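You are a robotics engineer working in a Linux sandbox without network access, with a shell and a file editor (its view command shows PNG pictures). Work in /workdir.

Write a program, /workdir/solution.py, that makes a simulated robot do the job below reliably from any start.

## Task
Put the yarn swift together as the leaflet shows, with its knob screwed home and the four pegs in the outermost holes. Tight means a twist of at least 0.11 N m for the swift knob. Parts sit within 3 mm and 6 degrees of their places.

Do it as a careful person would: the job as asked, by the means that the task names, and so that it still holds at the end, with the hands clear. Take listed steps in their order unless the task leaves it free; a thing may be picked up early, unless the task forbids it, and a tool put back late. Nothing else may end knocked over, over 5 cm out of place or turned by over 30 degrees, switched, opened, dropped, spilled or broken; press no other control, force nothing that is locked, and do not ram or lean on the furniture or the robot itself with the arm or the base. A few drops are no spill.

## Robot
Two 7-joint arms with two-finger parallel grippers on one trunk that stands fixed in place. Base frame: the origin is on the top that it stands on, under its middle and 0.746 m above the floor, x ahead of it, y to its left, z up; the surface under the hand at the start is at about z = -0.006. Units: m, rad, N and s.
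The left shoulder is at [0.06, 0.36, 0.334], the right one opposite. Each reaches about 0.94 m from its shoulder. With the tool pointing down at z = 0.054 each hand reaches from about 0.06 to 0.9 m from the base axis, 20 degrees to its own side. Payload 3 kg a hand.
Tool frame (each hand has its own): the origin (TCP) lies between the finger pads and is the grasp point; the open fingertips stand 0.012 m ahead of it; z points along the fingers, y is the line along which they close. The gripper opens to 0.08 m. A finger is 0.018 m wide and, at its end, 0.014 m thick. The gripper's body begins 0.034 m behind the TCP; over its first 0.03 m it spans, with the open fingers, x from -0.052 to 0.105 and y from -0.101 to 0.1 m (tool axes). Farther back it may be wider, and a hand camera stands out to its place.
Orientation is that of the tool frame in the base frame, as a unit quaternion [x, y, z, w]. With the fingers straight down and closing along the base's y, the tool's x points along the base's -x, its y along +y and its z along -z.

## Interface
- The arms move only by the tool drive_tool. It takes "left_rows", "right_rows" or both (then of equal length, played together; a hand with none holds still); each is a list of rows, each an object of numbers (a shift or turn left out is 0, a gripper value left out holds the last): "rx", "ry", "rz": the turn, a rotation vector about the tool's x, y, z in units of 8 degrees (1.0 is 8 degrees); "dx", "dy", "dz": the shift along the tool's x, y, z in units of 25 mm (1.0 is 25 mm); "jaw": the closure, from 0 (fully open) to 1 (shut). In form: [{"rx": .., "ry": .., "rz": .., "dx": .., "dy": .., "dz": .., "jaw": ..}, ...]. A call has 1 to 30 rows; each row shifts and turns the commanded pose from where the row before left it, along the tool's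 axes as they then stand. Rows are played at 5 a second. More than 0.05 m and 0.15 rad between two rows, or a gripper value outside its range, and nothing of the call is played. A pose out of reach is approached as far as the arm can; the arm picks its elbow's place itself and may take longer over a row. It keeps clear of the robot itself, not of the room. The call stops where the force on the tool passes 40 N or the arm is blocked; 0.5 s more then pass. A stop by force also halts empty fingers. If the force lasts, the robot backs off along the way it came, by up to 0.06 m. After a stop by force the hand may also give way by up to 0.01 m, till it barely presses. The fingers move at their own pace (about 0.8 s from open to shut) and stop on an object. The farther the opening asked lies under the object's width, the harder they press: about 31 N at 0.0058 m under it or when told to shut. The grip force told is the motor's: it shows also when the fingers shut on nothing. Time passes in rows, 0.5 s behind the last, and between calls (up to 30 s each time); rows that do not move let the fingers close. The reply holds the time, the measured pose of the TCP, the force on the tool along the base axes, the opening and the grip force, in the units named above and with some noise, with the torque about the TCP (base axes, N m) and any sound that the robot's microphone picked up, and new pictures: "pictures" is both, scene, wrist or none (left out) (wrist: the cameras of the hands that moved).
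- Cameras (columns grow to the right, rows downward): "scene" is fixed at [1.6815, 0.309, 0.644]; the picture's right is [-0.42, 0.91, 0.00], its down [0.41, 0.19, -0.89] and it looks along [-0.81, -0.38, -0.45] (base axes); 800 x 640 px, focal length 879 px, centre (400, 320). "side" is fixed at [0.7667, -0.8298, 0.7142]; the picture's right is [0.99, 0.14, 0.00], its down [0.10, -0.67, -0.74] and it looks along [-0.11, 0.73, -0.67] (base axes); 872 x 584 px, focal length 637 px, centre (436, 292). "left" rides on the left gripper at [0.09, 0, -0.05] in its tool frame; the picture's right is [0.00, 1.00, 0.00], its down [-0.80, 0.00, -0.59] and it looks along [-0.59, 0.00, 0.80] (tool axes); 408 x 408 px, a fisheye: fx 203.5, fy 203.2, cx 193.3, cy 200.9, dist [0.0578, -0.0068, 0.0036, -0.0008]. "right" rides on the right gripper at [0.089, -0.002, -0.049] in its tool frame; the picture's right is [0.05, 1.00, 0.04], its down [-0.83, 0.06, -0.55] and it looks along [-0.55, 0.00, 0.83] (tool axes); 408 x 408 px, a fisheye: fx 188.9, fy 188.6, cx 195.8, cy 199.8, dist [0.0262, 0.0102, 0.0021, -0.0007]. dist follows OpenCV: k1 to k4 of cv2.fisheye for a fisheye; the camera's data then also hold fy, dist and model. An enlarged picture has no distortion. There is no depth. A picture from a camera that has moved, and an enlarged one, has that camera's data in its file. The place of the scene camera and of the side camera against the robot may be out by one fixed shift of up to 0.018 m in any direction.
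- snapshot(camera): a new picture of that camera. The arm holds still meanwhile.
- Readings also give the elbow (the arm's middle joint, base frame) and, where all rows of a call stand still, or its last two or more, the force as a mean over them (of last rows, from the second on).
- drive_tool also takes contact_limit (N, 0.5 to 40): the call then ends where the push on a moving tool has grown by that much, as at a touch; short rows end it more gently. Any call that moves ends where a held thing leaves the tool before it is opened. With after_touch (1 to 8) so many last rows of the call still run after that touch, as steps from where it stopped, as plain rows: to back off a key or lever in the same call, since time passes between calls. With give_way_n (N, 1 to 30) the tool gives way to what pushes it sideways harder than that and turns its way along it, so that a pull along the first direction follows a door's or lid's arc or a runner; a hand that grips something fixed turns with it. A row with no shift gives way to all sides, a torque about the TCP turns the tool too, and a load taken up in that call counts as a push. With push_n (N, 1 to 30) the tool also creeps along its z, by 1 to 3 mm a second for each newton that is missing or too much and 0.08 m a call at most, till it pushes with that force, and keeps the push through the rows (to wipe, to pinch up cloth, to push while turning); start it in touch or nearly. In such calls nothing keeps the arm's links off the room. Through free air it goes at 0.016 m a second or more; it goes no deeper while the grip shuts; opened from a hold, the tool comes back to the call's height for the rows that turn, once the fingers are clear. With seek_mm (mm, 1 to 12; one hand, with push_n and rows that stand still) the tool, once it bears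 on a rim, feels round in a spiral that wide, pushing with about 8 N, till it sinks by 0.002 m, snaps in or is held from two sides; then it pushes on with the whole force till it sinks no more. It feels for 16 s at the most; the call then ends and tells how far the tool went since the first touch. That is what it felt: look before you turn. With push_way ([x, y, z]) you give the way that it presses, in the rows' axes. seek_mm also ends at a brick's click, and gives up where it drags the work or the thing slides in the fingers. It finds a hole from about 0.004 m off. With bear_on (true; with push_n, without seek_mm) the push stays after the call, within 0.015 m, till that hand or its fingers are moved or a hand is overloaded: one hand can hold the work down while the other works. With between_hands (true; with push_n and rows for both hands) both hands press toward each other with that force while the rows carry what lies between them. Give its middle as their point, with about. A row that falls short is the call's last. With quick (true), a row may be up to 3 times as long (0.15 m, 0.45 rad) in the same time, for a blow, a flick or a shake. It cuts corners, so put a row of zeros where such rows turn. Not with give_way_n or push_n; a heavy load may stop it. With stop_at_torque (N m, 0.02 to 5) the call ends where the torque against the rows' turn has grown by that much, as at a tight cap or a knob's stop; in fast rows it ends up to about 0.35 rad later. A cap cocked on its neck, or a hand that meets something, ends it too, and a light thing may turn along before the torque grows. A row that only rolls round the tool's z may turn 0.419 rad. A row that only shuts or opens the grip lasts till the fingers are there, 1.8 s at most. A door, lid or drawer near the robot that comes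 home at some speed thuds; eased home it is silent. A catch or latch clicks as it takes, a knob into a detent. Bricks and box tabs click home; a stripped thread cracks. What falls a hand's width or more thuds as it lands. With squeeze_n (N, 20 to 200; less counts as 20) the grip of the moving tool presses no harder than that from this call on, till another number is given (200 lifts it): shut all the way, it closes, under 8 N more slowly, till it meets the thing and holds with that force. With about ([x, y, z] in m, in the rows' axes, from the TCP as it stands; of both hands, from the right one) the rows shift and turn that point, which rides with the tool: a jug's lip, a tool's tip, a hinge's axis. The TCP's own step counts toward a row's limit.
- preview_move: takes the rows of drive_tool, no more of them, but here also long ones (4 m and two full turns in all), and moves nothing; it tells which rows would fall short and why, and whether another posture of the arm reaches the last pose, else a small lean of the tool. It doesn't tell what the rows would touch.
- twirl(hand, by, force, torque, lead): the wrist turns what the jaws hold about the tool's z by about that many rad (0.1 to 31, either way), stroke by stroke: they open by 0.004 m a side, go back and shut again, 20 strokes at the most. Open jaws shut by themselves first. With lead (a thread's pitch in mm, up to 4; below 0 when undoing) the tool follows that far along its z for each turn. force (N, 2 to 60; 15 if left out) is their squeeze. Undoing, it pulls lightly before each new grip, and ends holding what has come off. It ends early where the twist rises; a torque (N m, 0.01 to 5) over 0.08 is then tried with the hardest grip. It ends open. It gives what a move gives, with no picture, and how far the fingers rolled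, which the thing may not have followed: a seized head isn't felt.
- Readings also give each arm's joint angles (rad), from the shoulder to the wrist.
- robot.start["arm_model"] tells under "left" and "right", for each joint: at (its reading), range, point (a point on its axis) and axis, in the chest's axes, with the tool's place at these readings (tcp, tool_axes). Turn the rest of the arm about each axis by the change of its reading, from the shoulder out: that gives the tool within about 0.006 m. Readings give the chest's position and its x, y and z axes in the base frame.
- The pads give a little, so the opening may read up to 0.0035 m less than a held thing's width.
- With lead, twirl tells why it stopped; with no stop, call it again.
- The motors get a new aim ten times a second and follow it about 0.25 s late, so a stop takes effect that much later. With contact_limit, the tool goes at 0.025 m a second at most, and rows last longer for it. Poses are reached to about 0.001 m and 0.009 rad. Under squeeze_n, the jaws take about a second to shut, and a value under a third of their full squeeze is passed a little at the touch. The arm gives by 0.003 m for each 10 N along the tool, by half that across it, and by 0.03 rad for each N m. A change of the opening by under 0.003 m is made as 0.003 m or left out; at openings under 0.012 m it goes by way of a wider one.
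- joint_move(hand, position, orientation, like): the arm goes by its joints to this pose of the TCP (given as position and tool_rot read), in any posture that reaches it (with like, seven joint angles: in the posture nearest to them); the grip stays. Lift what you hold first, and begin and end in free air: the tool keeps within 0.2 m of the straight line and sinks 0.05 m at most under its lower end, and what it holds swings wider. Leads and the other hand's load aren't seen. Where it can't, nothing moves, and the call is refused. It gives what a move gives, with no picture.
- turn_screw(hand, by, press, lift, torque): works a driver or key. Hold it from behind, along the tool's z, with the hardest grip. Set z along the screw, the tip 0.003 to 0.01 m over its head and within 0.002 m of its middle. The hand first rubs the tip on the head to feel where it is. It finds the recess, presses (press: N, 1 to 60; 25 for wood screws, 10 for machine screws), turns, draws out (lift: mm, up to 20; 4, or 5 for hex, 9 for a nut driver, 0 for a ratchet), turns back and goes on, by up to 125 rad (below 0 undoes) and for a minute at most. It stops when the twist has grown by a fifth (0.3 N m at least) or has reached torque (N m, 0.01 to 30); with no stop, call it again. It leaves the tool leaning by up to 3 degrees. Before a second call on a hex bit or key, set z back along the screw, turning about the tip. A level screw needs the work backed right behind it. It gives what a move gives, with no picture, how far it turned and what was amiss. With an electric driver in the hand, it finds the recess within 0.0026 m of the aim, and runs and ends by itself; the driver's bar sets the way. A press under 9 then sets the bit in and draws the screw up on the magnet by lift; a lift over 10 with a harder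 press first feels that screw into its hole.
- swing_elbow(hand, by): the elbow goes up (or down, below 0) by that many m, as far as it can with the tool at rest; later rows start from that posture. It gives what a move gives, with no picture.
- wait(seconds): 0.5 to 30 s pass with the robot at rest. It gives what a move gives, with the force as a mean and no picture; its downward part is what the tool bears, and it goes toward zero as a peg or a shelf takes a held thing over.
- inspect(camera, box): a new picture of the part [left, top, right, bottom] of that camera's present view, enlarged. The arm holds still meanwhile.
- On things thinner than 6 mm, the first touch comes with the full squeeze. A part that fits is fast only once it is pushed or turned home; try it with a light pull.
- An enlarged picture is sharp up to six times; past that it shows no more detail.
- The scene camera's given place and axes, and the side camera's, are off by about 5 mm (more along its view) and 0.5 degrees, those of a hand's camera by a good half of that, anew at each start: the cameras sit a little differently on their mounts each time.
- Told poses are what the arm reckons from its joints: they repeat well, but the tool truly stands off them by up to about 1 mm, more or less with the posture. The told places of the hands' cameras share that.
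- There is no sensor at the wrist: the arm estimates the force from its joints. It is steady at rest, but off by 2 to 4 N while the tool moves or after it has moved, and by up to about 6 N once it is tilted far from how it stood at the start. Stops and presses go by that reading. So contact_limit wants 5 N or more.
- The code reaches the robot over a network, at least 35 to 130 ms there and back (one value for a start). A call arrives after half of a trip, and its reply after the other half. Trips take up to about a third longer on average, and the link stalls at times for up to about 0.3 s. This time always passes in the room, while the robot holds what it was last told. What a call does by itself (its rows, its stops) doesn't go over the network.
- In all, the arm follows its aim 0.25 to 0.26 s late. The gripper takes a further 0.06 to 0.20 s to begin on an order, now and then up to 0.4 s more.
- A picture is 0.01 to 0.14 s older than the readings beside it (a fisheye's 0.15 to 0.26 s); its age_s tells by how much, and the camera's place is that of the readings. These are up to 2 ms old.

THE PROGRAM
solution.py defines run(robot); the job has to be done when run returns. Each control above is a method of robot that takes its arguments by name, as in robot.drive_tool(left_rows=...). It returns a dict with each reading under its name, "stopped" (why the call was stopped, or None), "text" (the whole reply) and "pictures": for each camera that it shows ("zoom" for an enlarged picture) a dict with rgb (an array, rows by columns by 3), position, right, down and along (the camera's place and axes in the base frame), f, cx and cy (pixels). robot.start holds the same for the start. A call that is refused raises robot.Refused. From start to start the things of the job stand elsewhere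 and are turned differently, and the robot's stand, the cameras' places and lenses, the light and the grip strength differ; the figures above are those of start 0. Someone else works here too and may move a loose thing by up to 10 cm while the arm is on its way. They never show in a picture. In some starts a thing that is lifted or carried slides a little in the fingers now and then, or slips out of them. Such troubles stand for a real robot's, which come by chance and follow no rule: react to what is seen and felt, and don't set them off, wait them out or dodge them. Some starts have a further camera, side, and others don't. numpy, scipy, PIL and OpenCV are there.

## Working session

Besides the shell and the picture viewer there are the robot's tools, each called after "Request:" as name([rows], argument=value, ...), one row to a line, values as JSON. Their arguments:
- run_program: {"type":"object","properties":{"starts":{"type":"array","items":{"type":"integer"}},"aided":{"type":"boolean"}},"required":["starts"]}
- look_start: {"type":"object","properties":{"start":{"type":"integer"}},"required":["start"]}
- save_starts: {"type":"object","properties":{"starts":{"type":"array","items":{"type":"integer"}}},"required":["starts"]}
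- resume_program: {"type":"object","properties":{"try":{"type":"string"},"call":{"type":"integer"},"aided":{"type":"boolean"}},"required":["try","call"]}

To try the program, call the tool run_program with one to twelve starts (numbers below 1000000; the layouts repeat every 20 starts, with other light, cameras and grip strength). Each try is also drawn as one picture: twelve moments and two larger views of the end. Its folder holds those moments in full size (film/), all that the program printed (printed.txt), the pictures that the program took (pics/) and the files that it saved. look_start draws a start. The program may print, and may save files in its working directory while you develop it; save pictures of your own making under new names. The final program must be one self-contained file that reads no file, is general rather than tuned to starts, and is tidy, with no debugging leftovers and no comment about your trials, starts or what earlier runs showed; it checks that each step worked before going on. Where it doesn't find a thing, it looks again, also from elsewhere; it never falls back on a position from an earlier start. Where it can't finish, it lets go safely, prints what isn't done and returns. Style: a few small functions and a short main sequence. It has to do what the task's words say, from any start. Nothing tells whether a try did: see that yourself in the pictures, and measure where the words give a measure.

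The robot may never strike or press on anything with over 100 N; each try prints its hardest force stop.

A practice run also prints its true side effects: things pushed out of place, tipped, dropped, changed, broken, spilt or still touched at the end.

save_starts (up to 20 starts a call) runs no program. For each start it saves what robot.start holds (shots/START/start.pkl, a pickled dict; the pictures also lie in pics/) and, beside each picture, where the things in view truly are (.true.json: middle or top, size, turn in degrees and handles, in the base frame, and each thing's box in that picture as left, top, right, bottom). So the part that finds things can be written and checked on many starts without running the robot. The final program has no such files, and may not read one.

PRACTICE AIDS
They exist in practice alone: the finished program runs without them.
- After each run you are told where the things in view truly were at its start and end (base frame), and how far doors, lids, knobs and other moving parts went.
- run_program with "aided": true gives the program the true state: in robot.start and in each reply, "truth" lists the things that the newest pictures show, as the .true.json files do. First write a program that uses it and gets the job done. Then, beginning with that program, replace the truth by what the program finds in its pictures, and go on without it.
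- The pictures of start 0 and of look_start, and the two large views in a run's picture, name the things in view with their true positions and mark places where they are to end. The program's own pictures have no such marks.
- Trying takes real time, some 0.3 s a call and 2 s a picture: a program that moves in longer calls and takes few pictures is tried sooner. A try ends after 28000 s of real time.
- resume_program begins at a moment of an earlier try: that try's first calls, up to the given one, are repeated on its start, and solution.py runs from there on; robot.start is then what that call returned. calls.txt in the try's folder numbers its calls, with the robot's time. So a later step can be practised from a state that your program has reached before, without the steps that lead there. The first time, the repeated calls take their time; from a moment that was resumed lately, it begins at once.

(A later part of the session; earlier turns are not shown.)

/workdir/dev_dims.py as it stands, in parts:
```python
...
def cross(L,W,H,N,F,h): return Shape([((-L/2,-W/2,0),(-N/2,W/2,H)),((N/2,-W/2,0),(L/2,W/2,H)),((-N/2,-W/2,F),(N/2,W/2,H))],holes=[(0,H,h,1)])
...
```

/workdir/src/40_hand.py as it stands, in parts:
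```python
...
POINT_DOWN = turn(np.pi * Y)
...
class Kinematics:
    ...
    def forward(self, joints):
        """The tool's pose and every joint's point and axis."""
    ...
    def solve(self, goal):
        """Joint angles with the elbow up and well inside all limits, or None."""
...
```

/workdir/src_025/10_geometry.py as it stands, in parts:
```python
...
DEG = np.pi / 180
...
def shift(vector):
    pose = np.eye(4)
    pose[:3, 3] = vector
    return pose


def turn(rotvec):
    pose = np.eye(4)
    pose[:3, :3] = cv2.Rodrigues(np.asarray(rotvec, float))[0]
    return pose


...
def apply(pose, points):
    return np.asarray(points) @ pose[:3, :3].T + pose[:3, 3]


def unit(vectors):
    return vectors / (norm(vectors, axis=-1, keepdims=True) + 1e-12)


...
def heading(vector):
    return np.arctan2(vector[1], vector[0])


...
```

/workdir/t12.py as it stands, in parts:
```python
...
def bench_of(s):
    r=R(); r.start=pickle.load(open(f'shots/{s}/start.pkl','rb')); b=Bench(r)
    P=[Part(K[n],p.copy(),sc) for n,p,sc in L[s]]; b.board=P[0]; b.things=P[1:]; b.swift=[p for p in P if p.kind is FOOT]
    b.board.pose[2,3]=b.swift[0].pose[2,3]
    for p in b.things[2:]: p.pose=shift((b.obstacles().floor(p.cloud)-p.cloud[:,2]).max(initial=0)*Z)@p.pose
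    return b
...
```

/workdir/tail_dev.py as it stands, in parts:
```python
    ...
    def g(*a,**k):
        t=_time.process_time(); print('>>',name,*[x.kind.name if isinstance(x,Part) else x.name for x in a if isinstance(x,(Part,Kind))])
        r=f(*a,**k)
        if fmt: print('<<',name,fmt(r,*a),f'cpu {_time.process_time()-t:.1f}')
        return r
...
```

Request:
run_program(starts=[101,102,103,105,106,107,109,110,111,112,113,117], aided=true)

```text
start 101: the program ran to its end; ended at 419 s after 420 calls; force stops 0; side effects: none; picture: runs/026_start101/film.png
truly, at the start (base frame, m): cross foot middle [0.527, -0.37, 0.004], turned 77.0 degrees; turned spacer middle [0.754, -0.308, 0.02], turned -99.0 degrees; swift arm middle [0.824, -0.385, 0.009], turned -103.0 degrees; swift arm middle [0.907, 0.101, 0.009], turned -91.0 degrees; nylon ring middle [0.706, -0.355, 0.004], turned 56.0 degrees; skein peg middle [0.671, 0.112, 0.049], turned 88.0 degrees; skein peg middle [0.705, 0.156, 0.051], turned -54.0 degrees; skein peg middle [0.714, 0.199, 0.051], turned 78.0 degrees; skein peg middle [0.7, 0.248, 0.049], turned -28.0 degrees; swift knob middle [0.808, -0.023, 0.012], turned 155.0 degrees; yarn swift leaflet middle [0.392, -0.115, 0.125], turned 88.0 degrees; spindle foot middle [0.733, -0.096, 0.05], turned 78.0 degrees; green project board middle [0.767, -0.103, 0.005], turned 78.0 degrees
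truly, at the end (base frame, m): cross foot middle [0.527, -0.37, 0.004], turned 77.0 degrees; turned spacer middle [0.754, -0.308, 0.02], turned -99.0 degrees; swift arm middle [0.824, -0.385, 0.009], turned -103.0 degrees; swift arm middle [0.907, 0.101, 0.009], turned -91.0 degrees; nylon ring middle [0.706, -0.355, 0.004], turned 56.0 degrees; skein peg middle [0.671, 0.112, 0.049], turned 88.0 degrees; skein peg middle [0.705, 0.156, 0.051], turned -54.0 degrees; skein peg middle [0.714, 0.199, 0.051], turned 78.0 degrees; skein peg middle [0.7, 0.248, 0.049], turned -28.0 degrees; swift knob middle [0.808, -0.023, 0.012], turned 155.0 degrees; teal t-shirt middle [0.297, 0.384, 0.02], its own corners (two of the hem, then the upper outer ends) [[0.355, 0.353, -0.006], [0.344, 0.445, -0.006], [0.32, 0.477, -0.006], [0.323, 0.295, -0.006]], the middle of its top edge [0.203, 0.425, -0.006], 20% lying open

start 102: the program ran to its end; ended at 1000 s after 633 calls; force stops 0; side effects: none; picture: runs/026_start102/film.png
truly, at the start (base frame, m): cross foot middle [0.375, -0.224, 0.018], turned -155.0 degrees; turned spacer middle [0.704, -0.281, 0.027], turned 148.0 degrees; swift arm middle [0.542, -0.37, 0.017], turned 42.0 degrees; swift arm middle [0.86, -0.04, 0.017], turned 55.0 degrees; nylon ring middle [0.42, -0.385, 0.012], turned 129.0 degrees; skein peg middle [0.66, 0.085, 0.056], turned -150.0 degrees; skein peg middle [0.705, 0.101, 0.058], turned -151.0 degrees; skein peg middle [0.732, 0.136, 0.058], turned 30.0 degrees; skein peg middle [0.759, 0.171, 0.058], turned 7.0 degrees; swift knob middle [0.745, -0.03, 0.019], turned -53.0 degrees; spindle foot middle [0.623, -0.137, 0.057], turned 53.0 degrees; green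 project board middle [0.65, -0.157, 0.013], turned 53.0 degrees
truly, at the end (base frame, m): cross foot middle [0.625, -0.133, 0.02], turned -38.0 degrees; turned spacer middle [0.625, -0.133, 0.051], turned -74.0 degrees; swift arm middle [0.624, -0.134, 0.079], turned 51.0 degrees; swift arm middle [0.625, -0.134, 0.079], turned 141.0 degrees; nylon ring middle [0.625, -0.134, 0.092], turned -82.0 degrees; skein peg middle [0.738, -0.226, 0.121], turned -138.0 degrees; skein peg middle [0.511, -0.041, 0.121], turned -110.0 degrees; skein peg middle [0.717, -0.02, 0.121], turned 29.0 degrees; skein peg middle [0.532, -0.247, 0.121], turned 35.0 degrees; swift knob middle [0.625, -0.133, 0.108], turned -177.0 degrees; teal t-shirt middle [0.434, 0.484, 0.028], its own corners (two of the hem, then the upper outer ends) [[0.473, 0.432, 0.002], [0.503, 0.519, 0.002], [0.495, 0.558, 0.001], [0.42, 0.392, 0.001]], the middle of its top edge [0.367, 0.561, 0.002], 20% lying open

start 103: the program ran to its end; ended at 298 s after 370 calls; force stops 0; side effects: none; picture: runs/026_start103/film.png
truly, at the start (base frame, m): cross foot middle [0.356, -0.204, 0.011], turned 45.0 degrees; turned spacer middle [0.584, -0.349, 0.019], turned 52.0 degrees; swift arm middle [0.504, -0.389, 0.008], turned -112.0 degrees; swift arm middle [0.726, -0.024, 0.008], turned -115.0 degrees; nylon ring middle [0.384, -0.461, 0.003], turned 42.0 degrees; skein peg middle [0.548, 0.077, 0.049], turned 59.0 degrees; skein peg middle [0.57, 0.115, 0.049], turned 7.0 degrees; skein peg middle [0.593, 0.153, 0.049], turned 177.0 degrees; skein peg middle [0.615, 0.191, 0.049], turned -70.0 degrees; swift knob middle [0.61, -0.076, 0.01], turned 109.0 degrees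; spindle foot middle [0.515, -0.132, 0.049], turned 59.0 degrees; green project board middle [0.545, -0.149, 0.004], turned 59.0 degrees; yarn swift leaflet middle [0.227, 0.046, 0.124], turned 64.0 degrees
truly, at the end (base frame, m): cross foot middle [0.356, -0.204, 0.011], turned 45.0 degrees; turned spacer middle [0.584, -0.349, 0.019], turned 52.0 degrees; swift arm middle [0.504, -0.389, 0.008], turned -112.0 degrees; swift arm middle [0.726, -0.024, 0.008], turned -115.0 degrees; nylon ring middle [0.384, -0.461, 0.003], turned 42.0 degrees; skein peg middle [0.548, 0.077, 0.049], turned 59.0 degrees; skein peg middle [0.57, 0.115, 0.049], turned 7.0 degrees; skein peg middle [0.593, 0.153, 0.049], turned 177.0 degrees; skein peg middle [0.615, 0.191, 0.049], turned -70.0 degrees; swift knob middle [0.61, -0.076, 0.01], turned 109.0 degrees

start 105: the program ran to its end; ended at 1539 s after 1051 calls; force stops 0; side effects: none; picture: runs/026_start105/film.png
truly, at the start (base frame, m): cross foot middle [0.508, -0.013, 0.01], turned -171.0 degrees; turned spacer middle [0.584, -0.399, 0.019], turned -175.0 degrees; swift arm middle [0.572, -0.318, 0.008], turned -129.0 degrees; swift arm middle [0.838, 0.015, 0.008], turned -129.0 degrees; nylon ring middle [0.431, -0.362, 0.003], turned 114.0 degrees; skein peg middle [0.689, 0.128, 0.05], turned 7.0 degrees; skein peg middle [0.699, 0.182, 0.048], turned 3.0 degrees; skein peg middle [0.744, 0.198, 0.05], turned -152.0 degrees; skein peg middle [0.75, 0.244, 0.048], turned 26.0 degrees; swift knob middle [0.812, 0.067, 0.01], turned 118.0 degrees; spindle foot middle [0.628, -0.078, 0.049], turned 52.0 degrees; green project board middle [0.656, -0.1, 0.004], turned 52.0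 degrees; yarn swift leaflet middle [0.3, 0.061, 0.124], turned 52.0 degrees
truly, at the end (base frame, m): cross foot middle [0.63, -0.078, 0.011], turned -40.0 degrees; turned spacer middle [0.63, -0.078, 0.043], turned 5.0 degrees; swift arm middle [0.63, -0.078, 0.072], turned -131.0 degrees; swift arm middle [0.63, -0.078, 0.071], turned 139.0 degrees; nylon ring middle [0.63, -0.078, 0.084], turned 97.0 degrees; skein peg middle [0.533, -0.191, 0.114], turned -22.0 degrees; skein peg middle [0.743, -0.175, 0.114], turned 76.0 degrees; skein peg middle [0.518, 0.019, 0.114], turned -139.0 degrees; skein peg middle [0.734, -0.086, 0.007], turned -2.0 degrees; swift knob middle [0.63, -0.078, 0.101], turned 73.0 degrees; teal t-shirt middle [0.451, 0.546, 0.019], its own corners (two of the hem, then the upper outer ends) [[0.489, 0.493, -0.007], [0.521, 0.579, -0.007], [0.514, 0.619, -0.008], [0.435, 0.454, -0.008]], the middle of its top edge [0.386, 0.624, -0.007], 20% lying open

start 106: the program ran to its end; ended at 992 s after 588 calls; force stops 0; side effects: none; picture: runs/026_start106/film.png
truly, at the start (base frame, m): cross foot middle [0.428, -0.229, 0.011], turned -146.0 degrees; turned spacer middle [0.448, -0.483, 0.019], turned -96.0 degrees; swift arm middle [0.685, -0.37, 0.008], turned -127.0 degrees; swift arm middle [0.868, -0.079, 0.008], turned -123.0 degrees; nylon ring middle [0.423, -0.427, 0.003], turned 166.0 degrees; skein peg middle [0.698, 0.036, 0.049], turned -38.0 degrees; skein peg middle [0.726, 0.069, 0.049], turned 70.0 degrees; skein peg middle [0.754, 0.103, 0.049], turned -129.0 degrees; skein peg middle [0.782, 0.136, 0.049], turned 28.0 degrees; swift knob middle [0.773, -0.048, 0.01], turned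 -50.0 degrees; spindle foot middle [0.632, -0.163, 0.049], turned 50.0 degrees; yarn swift leaflet middle [0.307, -0.01, 0.124], turned 61.0 degrees; green project board middle [0.658, -0.185, 0.004], turned 50.0 degrees; teal t-shirt middle [0.475, 0.466, 0.019], its own corners (two of the hem, then the upper outer ends) [[0.511, 0.412, -0.007], [0.545, 0.497, -0.007], [0.539, 0.538, -0.007], [0.455, 0.375, -0.007]], the middle of its top edge [0.412, 0.547, -0.007], 20% lying open
truly, at the end (base frame, m): cross foot middle [0.633, -0.164, 0.011], turned -40.0 degrees; turned spacer middle [0.634, -0.164, 0.042], turned 86.0 degrees; swift arm middle [0.633, -0.164, 0.07], turned -130.0 degrees; swift arm middle [0.633, -0.164, 0.07], turned -40.0 degrees; nylon ring middle [0.633, -0.164, 0.083], turned -77.0 degrees; skein peg middle [0.538, -0.276, 0.112], turned -39.0 degrees; skein peg middle [0.744, -0.259, 0.112], turned 130.0 degrees; skein peg middle [0.522, -0.069, 0.111], turned -84.0 degrees; skein peg middle [0.728, -0.053, 0.111], turned 11.0 degrees; swift knob middle [0.633, -0.164, 0.099], turned -31.0 degrees; teal t-shirt middle [0.475, 0.466, 0.019], its own corners (two of the hem, then the upper outer ends) [[0.511, 0.412, -0.007], [0.545, 0.497, -0.007], [0.539, 0.538, -0.007], [0.455, 0.375, -0.007]], the middle of its top edge [0.412, 0.547, -0.007], 20% lying open

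start 107: the program ran to its end; ended at 981 s after 602 calls; force stops 0; side effects: none; picture: runs/026_start107/film.png
truly, at the start (base frame, m): cross foot middle [0.395, -0.12, 0.012], turned 63.0 degrees; turned spacer middle [0.719, -0.246, 0.023], turned 123.0 degrees; swift arm middle [0.578, -0.323, 0.012], turned -129.0 degrees; swift arm middle [0.835, 0.004, 0.012], turned -127.0 degrees; nylon ring middle [0.479, -0.355, 0.007], turned -153.0 degrees; skein peg middle [0.67, 0.125, 0.054], turned 53.0 degrees; skein peg middle [0.697, 0.161, 0.054], turned 53.0 degrees; skein peg middle [0.724, 0.197, 0.054], turned -157.0 degrees; skein peg middle [0.736, 0.255, 0.052], turned 103.0 degrees; swift knob middle [0.696, 0.036, 0.015], turned 138.0 degrees; spindle foot middle [0.615, -0.084, 0.054], turned 53.0 degrees; green project board middle [0.643, -0.104, 0.008], turned 53.0 degrees; yarn swift leaflet middle [0.301, 0.062, 0.128], turned 56.0 degrees
truly, at the end (base frame, m): cross foot middle [0.615, -0.085, 0.015], turned 142.0 degrees; turned spacer middle [0.615, -0.085, 0.047], turned 120.0 degrees; swift arm middle [0.616, -0.085, 0.076], turned -129.0 degrees; swift arm middle [0.615, -0.085, 0.076], turned -39.0 degrees; nylon ring middle [0.615, -0.085, 0.089], turned -156.0 degrees; skein peg middle [0.731, -0.18, 0.119], turned 52.0 degrees; skein peg middle [0.499, 0.01, 0.119], turned 95.0 degrees; skein peg middle [0.71, 0.032, 0.119], turned -173.0 degrees; skein peg middle [0.521, -0.201, 0.119], turned 71.0 degrees; swift knob middle [0.615, -0.085, 0.106], turned 49.0 degrees; teal t-shirt middle [0.422, 0.535, 0.023], its own corners (two of the hem, then the upper outer ends) [[0.461, 0.483, -0.003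], [0.49, 0.57, -0.003], [0.482, 0.61, -0.004], [0.408, 0.443, -0.004]], the middle of its top edge [0.354, 0.612, -0.003], 20% lying open

start 109: the program ran to its end; ended at 1133 s after 709 calls; force stops 0; side effects: none; picture: runs/026_start109/film.png
truly, at the start (base frame, m): cross foot middle [0.329, -0.194, 0.008], turned -152.0 degrees; turned spacer middle [0.42, -0.341, 0.019], turned -160.0 degrees; swift arm middle [0.639, -0.323, 0.008], turned -125.0 degrees; swift arm middle [0.841, -0.007, 0.008], turned -135.0 degrees; nylon ring middle [0.447, -0.38, 0.004], turned 4.0 degrees; skein peg middle [0.68, 0.091, 0.048], turned -137.0 degrees; skein peg middle [0.708, 0.122, 0.048], turned -107.0 degrees; skein peg middle [0.736, 0.154, 0.048], turned -26.0 degrees; skein peg middle [0.746, 0.204, 0.046], turned -84.0 degrees; swift knob middle [0.731, -0.044, 0.011], turned -12.0 degrees; teal t-shirt middle [0.468, 0.533, 0.02], its own corners (two of the hem, then the upper outer ends) [[0.503, 0.478, -0.006], [0.539, 0.563, -0.006], [0.535, 0.603, -0.007], [0.447, 0.443, -0.007]], the middle of its top edge [0.407, 0.615, -0.006], 20% lying open
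truly, at the end (base frame, m): cross foot middle [0.611, -0.103, 0.011], turned -72.0 degrees; turned spacer middle [0.611, -0.103, 0.041], turned 134.0 degrees; swift arm middle [0.611, -0.103, 0.069], turned -154.0 degrees; swift arm middle [0.611, -0.103, 0.069], turned -64.0 degrees; nylon ring middle [0.61, -0.103, 0.081], turned -73.0 degrees; skein peg middle [0.672, -0.231, 0.109], turned -132.0 degrees; skein peg middle [0.549, 0.024, 0.108], turned -54.0 degrees; skein peg middle [0.738, -0.042, 0.108], turned -50.0 degrees; skein peg middle [0.483, -0.165, 0.108], turned -90.0 degrees; swift knob middle [0.611, -0.103, 0.097], turned -24.0 degrees; teal t-shirt middle [0.468, 0.533, 0.02], its own corners (two of the hem, then the upper outer ends) [[0.503, 0.478, -0.006], [0.539, 0.563, -0.006], [0.535, 0.603, -0.007], [0.447, 0.443, -0.007]], the middle of its top edge [0.407, 0.615, -0.006], 20% lying open

start 110: the program ran to its end; ended at 1081 s after 859 calls; force stops 0; side effects: none; picture: runs/026_start110/film.png
truly, at the start (base frame, m): cross foot middle [0.357, -0.241, 0.011], turned -158.0 degrees; turned spacer middle [0.502, -0.378, 0.02], turned 91.0 degrees; swift arm middle [0.659, -0.325, 0.01], turned 46.0 degrees; swift arm middle [0.839, -0.064, 0.01], turned -135.0 degrees; nylon ring middle [0.429, -0.454, 0.005], turned 31.0 degrees; skein peg middle [0.694, 0.05, 0.05], turned 47.0 degrees; skein peg middle [0.723, 0.082, 0.05], turned 48.0 degrees; skein peg middle [0.751, 0.114, 0.05], turned 61.0 degrees; skein peg middle [0.78, 0.146, 0.05], turned 55.0 degrees; swift knob middle [0.748, 0.002, 0.012], turned -117.0 degrees; spindle foot middle [0.624, -0.142, 0.049], turned 48.0 degrees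; yarn swift leaflet middle [0.339, 0.033, 0.126], turned 47.0 degrees; green project board middle [0.649, -0.164, 0.006], turned 48.0 degrees
truly, at the end (base frame, m): cross foot middle [0.579, -0.068, 0.013], turned -91.0 degrees; turned spacer middle [0.58, -0.068, 0.043], turned -156.0 degrees; swift arm middle [0.58, -0.068, 0.07], turned -38.0 degrees; swift arm middle [0.58, -0.067, 0.07], turned 52.0 degrees; nylon ring middle [0.58, -0.068, 0.083], turned 110.0 degrees; skein peg middle [0.694, 0.05, 0.05], turned 47.0 degrees; skein peg middle [0.723, 0.082, 0.05], turned 48.0 degrees; skein peg middle [0.751, 0.114, 0.05], turned 61.0 degrees; skein peg middle [0.78, 0.146, 0.05], turned 55.0 degrees; swift knob middle [0.562, -0.303, 0.012], turned -27.0 degrees; teal t-shirt middle [0.486, 0.493, 0.021], its own corners (two of the hem, then the upper outer ends) [[0.52, 0.438, -0.005], [0.557, 0.522, -0.005], [0.553, 0.562, -0.005], [0.464, 0.403, -0.005]], the middle of its top edge [0.425, 0.575, -0.005], 20% lying open

start 111: the program ran to its end; ended at 1164 s after 745 calls; force stops 0; side effects: none; picture: runs/026_start111/film.png
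truly, at the start (base frame, m): cross foot middle [0.449, -0.107, 0.014], turned 5.0 degrees; turned spacer middle [0.77, -0.263, 0.016], turned -143.0 degrees; swift arm middle [0.622, -0.336, 0.013], turned -114.0 degrees; swift arm middle [0.852, 0.024, 0.013], turned -129.0 degrees; nylon ring middle [0.524, -0.266, 0.009], turned -44.0 degrees; skein peg middle [0.669, 0.104, 0.052], turned 57.0 degrees; skein peg middle [0.677, 0.159, 0.05], turned 130.0 degrees; skein peg middle [0.715, 0.174, 0.052], turned 71.0 degrees; skein peg middle [0.722, 0.226, 0.05], turned -139.0 degrees; swift knob middle [0.758, -0.171, 0.016], turned -133.0 degrees; spindle foot middle [0.63, -0.093, 0.052], turned 57.0 degrees; yarn swift leaflet middle [0.285, 0.013, 0.13], turned 57.0 degrees; green project board middle [0.658, -0.11, 0.01], turned 57.0 degrees
truly, at the end (base frame, m): cross foot middle [0.629, -0.09, 0.016], turned 144.0 degrees; turned spacer middle [0.629, -0.09, 0.046], turned -131.0 degrees; swift arm middle [0.629, -0.09, 0.073], turned -126.0 degrees; swift arm middle [0.628, -0.09, 0.073], turned -37.0 degrees; nylon ring middle [0.628, -0.091, 0.085], turned -64.0 degrees; skein peg middle [0.546, -0.202, 0.112], turned 40.0 degrees; skein peg middle [0.74, -0.174, 0.112], turned -146.0 degrees; skein peg middle [0.517, -0.007, 0.112], turned 71.0 degrees; skein peg middle [0.711, 0.022, 0.112], turned -144.0 degrees; swift knob middle [0.629, -0.09, 0.1], turned 180.0 degrees; teal t-shirt middle [0.395, 0.514, 0.025], its own corners (two of the hem, then the upper outer ends) [[0.438, 0.465, -0.001], [0.462, 0.553, -0.001], [0.451, 0.592, -0.001], [0.388, 0.421, -0.001]], the middle of its top edge [0.323, 0.586, -0.001], 20% lying open

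start 112: the program ran to its end; ended at 1023 s after 609 calls; force stops 0; side effects: none; picture: runs/026_start112/film.png
truly, at the start (base frame, m): cross foot middle [0.412, -0.13, 0.014], turned -176.0 degrees; turned spacer middle [0.407, -0.374, 0.023], turned 135.0 degrees; swift arm middle [0.562, -0.369, 0.013], turned -129.0 degrees; swift arm middle [0.858, -0.03, 0.013], turned -124.0 degrees; nylon ring middle [0.622, -0.407, 0.005], turned 77.0 degrees; skein peg middle [0.68, 0.071, 0.053], turned -142.0 degrees; skein peg middle [0.708, 0.103, 0.053], turned 49.0 degrees; skein peg middle [0.736, 0.135, 0.053], turned -114.0 degrees; skein peg middle [0.742, 0.176, 0.051], turned -174.0 degrees; swift knob middle [0.755, -0.037, 0.015], turned 55.0 degrees; spindle foot middle [0.612, -0.122, 0.052], turned 49.0 degrees; green project board middle [0.637, -0.144, 0.009], turned 49.0 degrees; yarn swift leaflet middle [0.285, 0.03, 0.129], turned 49.0 degrees
truly, at the end (base frame, m): cross foot middle [0.614, -0.123, 0.016], turned -43.0 degrees; turned spacer middle [0.615, -0.123, 0.046], turned 177.0 degrees; swift arm middle [0.615, -0.123, 0.074], turned -133.0 degrees; swift arm middle [0.614, -0.123, 0.074], turned -43.0 degrees; nylon ring middle [0.614, -0.123, 0.086], turned -133.0 degrees; skein peg middle [0.717, -0.221, 0.114], turned -128.0 degrees; skein peg middle [0.511, -0.025, 0.114], turned 92.0 degrees; skein peg middle [0.713, -0.019, 0.114], turned -133.0 degrees; skein peg middle [0.517, -0.227, 0.114], turned -176.0 degrees; swift knob middle [0.615, -0.123, 0.102], turned 166.0 degrees; teal t-shirt middle [0.466, 0.511, 0.025], its own corners (two of the hem, then the upper outer ends) [[0.501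, 0.456, -0.002], [0.537, 0.541, -0.002], [0.532, 0.581, -0.002], [0.445, 0.42, -0.002]], the middle of its top edge [0.405, 0.593, -0.001], 20% lying open

start 113: the program ran to its end; ended at 1120 s after 646 calls; force stops 0; side effects: none; picture: runs/026_start113/film.png
truly, at the start (base frame, m): cross foot middle [0.468, -0.009, 0.01], turned 59.0 degrees; turned spacer middle [0.527, -0.214, 0.021], turned -128.0 degrees; swift arm middle [0.613, -0.271, 0.01], turned -134.0 degrees; swift arm middle [0.831, 0.084, 0.01], turned -124.0 degrees; nylon ring middle [0.637, -0.296, 0.006], turned 32.0 degrees; skein peg middle [0.636, 0.182, 0.048], turned -121.0 degrees; skein peg middle [0.678, 0.2, 0.05], turned 30.0 degrees; skein peg middle [0.701, 0.236, 0.05], turned 56.0 degrees; skein peg middle [0.725, 0.271, 0.05], turned -117.0 degrees; swift knob middle [0.751, -0.129, 0.013], turned -110.0 degrees; spindle foot middle [0.612, -0.036, 0.05], turned 56.0 degrees; green project board middle [0.64, -0.055, 0.007], turned 56.0 degrees; yarn swift leaflet middle [0.345, 0.144, 0.127], turned 70.0 degrees
truly, at the end (base frame, m): cross foot middle [0.609, -0.037, 0.013], turned -37.0 degrees; turned spacer middle [0.609, -0.037, 0.044], turned -130.0 degrees; swift arm middle [0.61, -0.037, 0.071], turned -127.0 degrees; swift arm middle [0.609, -0.038, 0.071], turned -37.0 degrees; nylon ring middle [0.609, -0.038, 0.084], turned 13.0 degrees; skein peg middle [0.722, -0.125, 0.112], turned 143.0 degrees; skein peg middle [0.696, 0.076, 0.112], turned 28.0 degrees; skein peg middle [0.495, 0.049, 0.112], turned -82.0 degrees; skein peg middle [0.523, -0.15, 0.112], turned -89.0 degrees; swift knob middle [0.609, -0.037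, 0.1], turned -3.0 degrees; teal t-shirt middle [0.384, 0.572, 0.022], its own corners (two of the hem, then the upper outer ends) [[0.426, 0.522, -0.004], [0.451, 0.611, -0.004], [0.44, 0.65, -0.005], [0.375, 0.479, -0.005]], the middle of its top edge [0.312, 0.645, -0.004], 20% lying open
truly, parts that move: pink mailer left front ear turns from 90 (shut) to 0 (open) degrees: -0 at the start, -0 to -0 on the way, -0 at the end; pink mailer front wall turns from 90 (shut) to 0 (open) degrees: -0 at the start, -0 to -0 on the way, -0 at the end; pink mailer left inner wall turns from 90 (shut) to 0 (open) degrees: 0 at the start, 0 to 0 on the way, 0 at the end; pink mailer left wall top turns from 90 (shut) to 0 (open) degrees: 0 at the start, 0 to 0 on the way, 0 at the end; pink mailer left outer wall turns from 90 (shut) to 0 (open) degrees: -0 at the start, -0 to -0 on the way, -0 at the end

start 117: the program ran to its end; ended at 1199 s after 725 calls; force stops 0; side effects: none; picture: runs/026_start117/film.png
truly, at the start (base frame, m): cross foot middle [0.306, -0.243, 0.015], turned -130.0 degrees; turned spacer middle [0.726, -0.306, 0.018], turned 16.0 degrees; swift arm middle [0.495, -0.368, 0.016], turned 91.0 degrees; swift arm middle [0.839, -0.042, 0.016], turned -137.0 degrees; nylon ring middle [0.405, -0.296, 0.011], turned -124.0 degrees; skein peg middle [0.689, 0.067, 0.055], turned 7.0 degrees; skein peg middle [0.718, 0.097, 0.055], turned 133.0 degrees; skein peg middle [0.747, 0.127, 0.055], turned -132.0 degrees; skein peg middle [0.776, 0.157, 0.055], turned -125.0 degrees; swift knob middle [0.778, -0.233, 0.015], turned 0.0 degrees; yarn swift leaflet middle [0.341, 0.089, 0.132], turned 40.0 degrees; spindle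 foot middle [0.613, -0.119, 0.054], turned 46.0 degrees; green project board middle [0.637, -0.142, 0.012], turned 46.0 degrees
truly, at the end (base frame, m): cross foot middle [0.617, -0.119, 0.018], turned -47.0 degrees; turned spacer middle [0.618, -0.119, 0.048], turned -62.0 degrees; swift arm middle [0.617, -0.119, 0.075], turned 43.0 degrees; swift arm middle [0.617, -0.119, 0.075], turned -47.0 degrees; nylon ring middle [0.617, -0.12, 0.087], turned -81.0 degrees; skein peg middle [0.712, -0.222, 0.115], turned 19.0 degrees; skein peg middle [0.521, -0.017, 0.115], turned 133.0 degrees; skein peg middle [0.515, -0.214, 0.115], turned -90.0 degrees; skein peg middle [0.72, -0.023, 0.115], turned -141.0 degrees; swift knob middle [0.617, -0.119, 0.103], turned -102.0 degrees; teal t-shirt middle [0.497, 0.521, 0.028], its own corners (two of the hem, then the upper outer ends) [[0.53, 0.464, 0.001], [0.57, 0.547, 0.001], [0.567, 0.587, 0.001], [0.472, 0.431, 0.001]], the middle of its top edge [0.44, 0.605, 0.002], 20% lying open
```

```bash
cd /workdir && cat > g.sh <<'E'
#!/bin/bash
# usage: g.sh RUN
for d in runs/$1_start*; do echo "== $d"; grep -e 'Looking again' -e CRASH -e 'Not done' -e 'miss [1-9]' -e 'measure False' $d/printed.txt | cut -c1-130 | uniq -c | head -${2:-14}; echo "   twists" $(grep '<< twist_knob' $d/printed.txt | cut -d' ' -f3); done
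E
chmod +x g.sh; ./g.sh 026
```

```text
== runs/026_start101
     12 Looking again, as no hand can get at the upper arm.
      1 Not done: cross foot, spacer, lower arm, upper arm, ring, knob, tightening, peg, peg, peg, peg
   twists
== runs/026_start102
      1   ledge 0 miss 1
      1   ledge 28 miss 1
      1   ledge 18 miss 1
      1   ledge 18 miss 2
      1   ledge 18 miss 3
   twists 0.06 0.1 0.16 0.14 0.08 0.25
== runs/026_start103
     12 Looking again, as a move was refused: it found no way there; nothing moved.
      1 Not done: cross foot, spacer, lower arm, upper arm, ring, knob, tightening, peg, peg, peg, peg
   twists
== runs/026_start105
      1 Looking again, as the upper arm slipped out of the fingers.
      1 Looking again, as a move was stopped: stopped (left hand): the held thing left the tool; the commanded pose is now the measured on
     10 Looking again, as no hand can bring the peg to its place.
      1 Not done: peg
   twists 0.08 0.12 0.1 0.15 0.37
== runs/026_start106
      1   ledge 18 miss 1
      1   ledge 0 miss 1
   twists 0.13 0.16 0.14 0.19
== runs/026_start107
      1   ledge 24 miss 1
      1   ledge 18 miss 1
      1   ledge 9 miss 1
   twists 0.09 0.13 0.15 0.17
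== runs/026_start109
      1   #53 measure False 0.39 knob [ 591.1 -256.9    6.9] tilt [5.6 6.1] yaw 13.5 d [-7.15 -7.63  7.15] r [-6.37  5.41 -4.44]
      1 Looking again, as the knob is not where it was.
      1   #66 measure False 0.14 spindle foot [ 615.3 -101.2   -0.7] tilt [ 0.  -0.1] yaw -138.8 d [5.93 0.68 0.05] r [-0.    0.   -6.64]
      1   #70 measure False 0.03 lower arm [607.6 -92.5  59.8] tilt [ 0.  -0.1] yaw 51.0 d [-1.29  9.25 -0.11] r [ 0.    0.   -6.67]
      1 Looking again, as the swift is not where it was.
   twists 0.08 0.12 0.15 0.14 0.25
== runs/026_start110
      1 Looking again, as the fingers met something beside the upper arm.
      1   #38 measure False 0.08 lower arm [ 625.9 -142.9   61. ] tilt [0.  0.2] yaw -129.1 d [ 0.77 -0.13  0.  ] r [0.   0.   2.62]
      1 Looking again, as the swift is not where it was.
      1   ledge 17 miss 1
      1   ledge 17 miss 2
      1   ledge 17 miss 3
      1   ledge 17 miss 4
     10 Looking again, as no hand can bring the knob to its place.
      1 Not done: knob, tightening, peg, peg, peg, peg
   twists
== runs/026_start111
      1 Looking again, as the lower arm slipped out of the fingers.
      1 Looking again, as a move was refused: it found no way there; nothing moved.
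   twists 0.08 0.08 0.02 0.24 0.1 0.13 0.14 0.29
== runs/026_start112
      1   ledge 17 miss 1
      1   ledge 9 miss 1
   twists 0.12 0.04 0.21 0.13 0.17
== runs/026_start113
      1   ledge 23 miss 1
   twists 0.06 -0.0 0.21 0.18
== runs/026_start117
      1 Looking again, as a move was refused: it found no way there; nothing moved.
      1   ledge 17 miss 1
      1   ledge 17 miss 2
      1   ledge 8 miss 1
   twists 0.09 0.12 0.11 0.2 0.18
```

```bash
cd /workdir && for s in 103 111 117; do echo == $s; grep -m1 -B7 'Looking again, as a move was ref' runs/026_start$s/printed.txt | cut -c1-200; done; grep -B3 'Looking again, as a move was ref' runs/026_start103/printed.txt | cut -c1-150 | sed -n 6,16p; grep -i refus runs/026_start103/calls.txt | head -3; grep -i -B2 -A2 refus runs/026_start117/calls.txt | head
```

```text
== 103
<< calibrate_on_foot 0.88 d [-0.16 -0.04 -0.02] r [-0.14 -0.05 -0.01] spindle foot [ 515.2 -131.8   -3.5] tilt [-0. -0.] yaw -120.9 0.9900 cpu 1.2
>> take_stock
  t79.4 jump right [ 292. -418.  376.] yaw -14 lean 0 gap 80.0 dq 0.01
  t82.5 jump right [ 404. -269.  376.] yaw 15 lean 0 gap 80.0 dq 0.01
  t85.5 jump right [ 519. -107.  376.] yaw 29 lean 0 gap 80.0 dq 0.03
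  t89.0 jump right [626.  56. 376.] yaw 36 lean 0 gap 80.0 dq 0.02
  t93.3 jump right [ 370. -540.  380.] yaw -0 lean 0 gap 80.0 dq 0.01
Looking again, as a move was refused: it found no way there; nothing moved.
== 111
  t957.8 drive left True [ 543. -200.  200.] d [-0.24  0.39  0.12] r [ 0.15  0.04 -0.03] F [-0.2 -1.   0.4] gap 24.8  
  #72 measure True 0.90 lower arm [627.8 -88.5  63.2] tilt [-0.  -0.2] yaw 52.4 d [ 0.38  0.22 -0.38] r [ 0.03 -0.   -0.5 ]
  #73 measure True 0.90 peg [ 542.4 -200.    63.7] tilt [-0.1 -0.1] yaw 38.7 d [-0.43 -0.11 -1.36] r [-0.55 -0.01 -0.  ]
<< transfer True peg [ 542.4 -200.    63.7] tilt [-0.1 -0.1] yaw 38.7 off [-0.4 -0.2 -0.9] cpu 2.5
>> transfer peg
>> approach peg
  t964.8 jump left [370. 540. 380.] yaw -0 lean 0 gap 24.8 dq 0.00
Looking again, as a move was refused: it found no way there; nothing moved.
== 117
<< search 0.22 knob [777.1 162.2  17.8] tilt [-21.8  52.9] yaw -157.6 | 0.19 knob [759.6 183.4  -0.4] tilt [1.5 7. ] yaw 10.1 cpu 3.0
<< find_fallen None cpu 11.6
  t180.5 jump left [370. 540. 380.] yaw -0 lean 0 gap 80.1 dq 0.00
  t182.0 jump right [ 368. -422.  326.] yaw 47 lean 0 gap 80.1 dq 0.01
  t186.1 jump right [ 536. -274.  326.] yaw 66 lean 0 gap 80.1 dq 0.02
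  t189.8 jump right [ 690. -126.  326.] yaw 74 lean 0 gap 80.1 dq 0.04
  t194.7 jump right [ 370. -540.  380.] yaw -0 lean 0 gap 80.1 dq 0.00
Looking again, as a move was refused: it found no way there; nothing moved.
  t103.9 jump right [ 519. -107.  376.] yaw 29 lean 0 gap 80.0 dq 0.00
  t107.5 jump right [626.  56. 376.] yaw 36 lean 0 gap 80.0 dq 0.00
  t112.4 jump right [ 370. -540.  380.] yaw -0 lean 0 gap 80.0 dq 0.00
Looking again, as a move was refused: it found no way there; nothing moved.
--
  t122.8 jump right [ 519. -107.  376.] yaw 29 lean 0 gap 80.0 dq 0.03
  t126.2 jump right [626.  56. 376.] yaw 36 lean 0 gap 80.0 dq 0.01
  t130.4 jump right [ 370. -540.  380.] yaw -0 lean 0 gap 80.0 dq 0.01
Looking again, as a move was refused: it found no way there; nothing moved.
--
  t141.2 jump right [ 519. -107.  376.] yaw 29 lean 0 gap 80.0 dq 0.03
```

View /workdir/runs/026_start103/film.png

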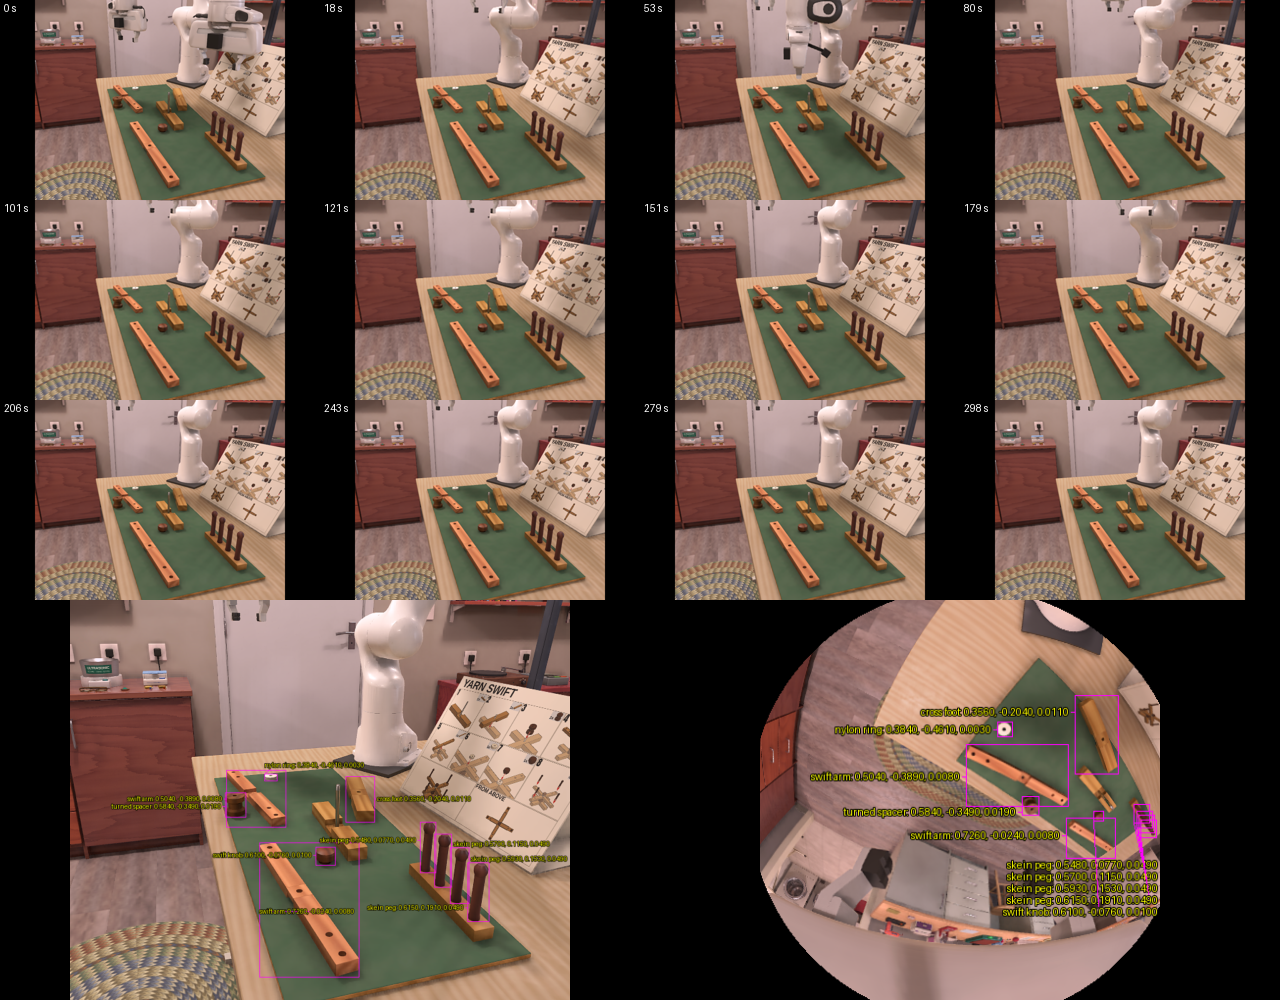

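```bash
cd /workdir && cat > t16.py <<'E'
from t12 import *
def dev(h,a,b):
    qa,qb=h.arm.solve(a),h.arm.solve(b); P=np.array([h.arm.forward(q)[0][:3,3] for q in np.linspace(qa,qb,30)])
    u=unit(P[-1]-P[0]); d=norm(np.cross(P-P[0],u),axis=1).max(); print(P[-1].round(2),'dev',d.round(3),'sink',(min(P[0,2],P[-1,2])-P[:,2].min()).round(3),(qb-qa).round(2))
def view(h,point,height,spin):
    facing = shift(point + height * Z) @ turn((heading(point - h.shoulder) + spin) * Z)
    w=facing @ shift((0.07 - 0.4 * height) * X) @ POINT_DOWN
    return next(t for t in (shift(o*unit((point-h.shoulder)*[1,1,0]))@w for o in sorted(np.arange(-0.3, 0.2, 0.02), key=abs)) if h.arm.solve(t) is not None)
park=lambda h: shift(h.shoulder * [1, 1.5, 0] + [0.31, 0, 0.38])@POINT_DOWN
b=bench_of(3); h=b.hands[1]
for a in (-0.33,-0.11): dev(h,park(h),view(h,apply(b.board.pose,a*X),0.38,0))
b=bench_of(17); h=b.hands[1]
for a in (-0.33,-0.11):
  p=apply(b.board.pose,a*X); print(norm((p-h.shoulder)[:2]))
  for hh,sp in ((0.38,0),(0.32,50*DEG)): dev(h,park(h),view(h,p,hh,sp))
h=b.hands[0]
for yaw in (0,1,2,-1): dev(h,park(h),shift([0.677,0.159,0.14])@turn(yaw*Z)@POINT_DOWN)
E
python t16.py; echo; grep -n -B14 -A6 'held thing left' runs/026_start105/printed.txt | cut -c1-190;  grep -n -B8  'slipped out' runs/026_start1{05,11}/printed.txt | cut -c30-220
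```

```text
[ 0.34 -0.34  0.38] dev 0.27 sink 0.0 [ 1.72  1.4   0.   -1.74  0.    0.34  0.53]
[ 0.44 -0.18  0.38] dev 0.167 sink 0.0 [ 1.48  0.95  0.   -1.02  0.    0.07  0.53]
0.8168388816738902
[ 0.37 -0.31  0.39] dev 0.242 sink 0.0 [ 1.66  1.29  0.   -1.57 -0.    0.29  0.53]
[ 0.34 -0.35  0.33] dev 0.269 sink 0.0 [ 1.72  1.41  0.   -1.63 -0.    0.22  1.46]
0.7666179158392317
[ 0.51 -0.16  0.39] dev 0.164 sink 0.0 [ 1.39  1.05  0.   -1.19 -0.    0.14  0.53]
[ 0.5  -0.22  0.33] dev 0.196 sink 0.0 [ 1.45  1.24  0.   -1.35 -0.    0.11  1.46]

205-  #32 measure True 0.93 spindle foot [628.5 -77.6  -2.3] tilt [ 0.  -0.1] yaw -128.4 d [-0.01  0.12  0.  ] r [0.   0.   0.01]
206-  #33 measure True 0.97 lower arm [628.3 -78.3  62.1] tilt [ 0.1 -0. ] yaw -128.5 d [ 0.05 -0.02 -0.14] r [-0.29 -0.13 -0.  ]
207-<< transfer True lower arm [628.3 -78.3  62.1] tilt [ 0.1 -0. ] yaw -128.5 off [0.7 0.2 0.6] cpu 2.4
208->> transfer upper arm
209->> approach upper arm
210-  t372.5 jump right [ 370. -540.  380.] yaw -0 lean 0 gap 41.4 dq 0.01
211-  t376.2 jump left [ 362. -288.   84.] yaw -128 lean 0 gap 47.9 dq 0.00
212-  #34 measure True 0.97 upper arm [ 392.9 -248.5   -1.8] tilt [-0.1 -0.1] yaw 51.6 d [0.2  0.31 0.04] r [ 0.23  0.11 -0.05]
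213-<< approach left 1.5 [-50.   0.  15.] pitch 0 cpu 0.7
214-  t378.8 gap 42.9 -> 42.8 grip 0.1 F [-1.1 -0.5  0.7] 
215-  t379.6 drive left True [ 362. -288.   63.] d [0.58 0.1  0.42] r [-0.08 -0.13  0.13] F [-0.7  0.   0.1] gap 42.8  
216-  t382.6 drive left True [ 362. -288.   13.] d [0.79 0.3  0.22] r [-0.08 -0.13  0.13] F [-0.6 -0.5  1.4] gap 42.8  
217-  #35 measure True 0.95 upper arm [ 393.1 -248.5   -2. ] tilt [ 0.1 -0.1] yaw 51.6 d [ 0.29  0.09 -0.07] r [ 0.1   0.12 -0.01]
218-  t385.4 gap 0.0 -> 29.4 grip 44.3 F [-0.3 -0.2  1.1] 
219:  t386.8 drive left False [ 362. -288.  123.] d [  0.57  -0.16 -58.19] r [-0.17 -0.14  0.18] F [ 0.   0.3 -1.2] gap 0.0 stopped in row 5 (left hand): the held thing left the tool; the co
220-Looking again, as the upper arm slipped out of the fingers.
221-  t390.1 gap 12.0 -> 12.0 grip 0.0 F [-0.3 -0.4 -1.2] 
222-  t392.7 drive left True [ 362. -288.  175.] d [-0.2  0.3 -0.4] r [0.1  0.05 0.  ] F [ 0.4 -0.5 -0.4] gap 12.0  
223-TRUTH cross foot [0.629, -0.078, 0.011] -38.0 0
224-TRUTH turned spacer [0.628, -0.077, 0.043] 6.0 0
225-TRUTH swift arm [0.628, -0.078, 0.072] -128.0 0
--
482-  #86 measure True 0.90 upper arm [630.3 -78.5  61.1] tilt [ 0.  -0.1] yaw -40.8 d [ 0.11 -0.31  0.06] r [-0.01 -0.02 -0.2 ]
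483-  #87 measure True 0.95 peg [516.7  19.1  63. ] tilt [ 1.  -0.7] yaw 64.2 d [-0.27 -0.13  1.57] r [0.36 0.84 0.  ]
484-<< transfer True peg [516.7  19.1  63. ] tilt [ 1.  -0.7] yaw 64.2 off [-0.2 -0.4 -0.2] cpu 2.4
485->> transfer peg
486->> approach peg
487-  t1128.2 jump left [751. 244. 139.] yaw -53 lean 0 gap 25.8 dq 0.01
488-  #88 measure True 0.82 peg [751.1 243.5  -2.8] tilt [ 0.1 -0.2] yaw 51.7 d [-0.02 -0.93 -0.81] r [0.26 0.12 0.  ]
489-<< approach left 0.8 [ 0.  0. 71.] pitch 0 cpu 0.6
490-  t1131.4 gap 27.0 -> 25.8 grip 0.1 F [-0.5  0.5  0.9] 
491-  t1132.2 drive left True [751. 244. 119.] d [-0.03  0.22  0.04] r [-0.1  -0.09 -0.09] F [ 0.  -0.3  1. ] gap 25.8  
492-  t1134.9 drive left True [751. 244.  69.] d [-0.36  0.1   0.04] r [-0.05  0.01 -0.09] F [ 0.4 -1.1  1.9] gap 25.8  
493-  #89 measure True 0.79 peg [750.9 243.6  -2.3] tilt [ 0.2 -0.5] yaw 51.7 d [-0.05 -0.06 -0.27] r [0.49 0.24 0.  ]
494-  t1137.6 gap 0.0 -> 13.7 grip 43.1 F [ 0.3 -1.2  1.9] 
495-  t1140.2 drive left True [751. 244. 179.] d [-0.69  0.2   0.04] r [-0.11 -0.14 -0.09] F [ 0.5 -0.7 -0.8] gap 13.7  
496:Looking again, as a move was stopped: stopped (left hand): the held thing left the tool; the commanded pose is now the measured one.
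497-  t1145.4 gap 12.0 -> 12.0 grip 0.1 F [-0.1  0.6  1.8] 
498-  t1148.0 drive left True [728.  36. 295.] d [0.5 0.7 0.4] r [-0.09  0.07  0.  ] F [-0.8 -0.7 -0.1] gap 12.0  
499-TRUTH cross foot [0.63, -0.078, 0.011] -40.0 0
500-TRUTH turned spacer [0.63, -0.078, 0.043] 5.0 0
501-TRUTH swift arm [0.63, -0.078, 0.072] -131.0 0
502-TRUTH swift arm [0.63, -0.078, 0.071] 139.0 180
-212-  #34 measure True 0.97 upper arm [ 392.9 -248.5   -1.8] tilt [-0.1 -0.1] yaw 51.6 d [0.2  0.31 0.04] r [ 0.23  0.11 -0.05]
-213-<< approach left 1.5 [-50.   0.  15.] pitch 0 cpu 0.7
-214-  t378.8 gap 42.9 -> 42.8 grip 0.1 F [-1.1 -0.5  0.7] 
-215-  t379.6 drive left True [ 362. -288.   63.] d [0.58 0.1  0.42] r [-0.08 -0.13  0.13] F [-0.7  0.   0.1] gap 42.8  
-216-  t382.6 drive left True [ 362. -288.   13.] d [0.79 0.3  0.22] r [-0.08 -0.13  0.13] F [-0.6 -0.5  1.4] gap 42.8  
-217-  #35 measure True 0.95 upper arm [ 393.1 -248.5   -2. ] tilt [ 0.1 -0.1] yaw 51.6 d [ 0.29  0.09 -0.07] r [ 0.1   0.12 -0.01]
-218-  t385.4 gap 0.0 -> 29.4 grip 44.3 F [-0.3 -0.2  1.1] 
-219-  t386.8 drive left False [ 362. -288.  123.] d [  0.57  -0.16 -58.19] r [-0.17 -0.14  0.18] F [ 0.   0.3 -1.2] gap 0.0 stopped in row 5 (left hand): the held thing left the tool; the co
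:220:Looking again, as the upper arm slipped out of the fingers.

-191-  #26 measure True 0.97 lower arm [ 622.3 -335.6    4.6] tilt [ 0.1 -0.2] yaw 65.5 d [0.91 0.07 0.98] r [0.21 0.15 0.04]
-192-<< approach right 2.0 [-47.   0.  14.] pitch 0 cpu 0.5
-193-  t324.1 gap 41.0 -> 41.5 grip 0.1 F [-0.6  2.5 -1.3] 
-194-  t324.8 drive right True [ 603. -378.   69.] d [-0.08  0.32  0.45] r [-0.11 -0.06  0.21] F [-1.3  2.1 -0.8] gap 41.5  
-195-  t327.6 drive right True [ 603. -378.   19.] d [0.42 0.02 0.25] r [-0.11 -0.06  0.21] F [-0.9  1.8 -1.1] gap 41.5  
-196-  #27 measure True 0.91 lower arm [ 622.5 -336.1    4.5] tilt [ 0.1 -0.2] yaw 65.5 d [ 0.22 -0.44  0.05] r [ 0.15  0.12 -0.05]
-197-  t329.9 gap 0.0 -> 27.5 grip 27.7 F [-1.1  1.7 -1.1] 
-198-  t332.2 drive right False [ 603. -378.  129.] d [-0.29  0.05 -5.96] r [-0.12 -0.05  0.26] F [-0.1  1.8 -2.5] gap 0.0 stopped in row 10 (right hand): the held thing left the tool; the co
:199:Looking again, as the lower arm slipped out of the fingers.Traceback (most recent call last):
  File "/workdir/t16.py", line 17, in <module>
    for yaw in (0,1,2,-1): dev(h,park(h),shift([0.677,0.159,0.14])@turn(yaw*Z)@POINT_DOWN)
                           ~~~^^^^^^^^^^^^^^^^^^^^^^^^^^^^^^^^^^^^^^^^^^^^^^^^^^^^^^^^^^^^
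  File "/workdir/t16.py", line 3, in dev
    qa,qb=h.arm.solve(a),h.arm.solve(b); P=np.array([h.arm.forward(q)[0][:3,3] for q in np.linspace(qa,qb,30)])
                                                                                        ~~~~~~~~~~~^^^^^^^^^^
    delta = np.subtract(stop, start, dtype=type(dt))
TypeError: unsupported operand type(s) for -: 'NoneType' and 'float'
```

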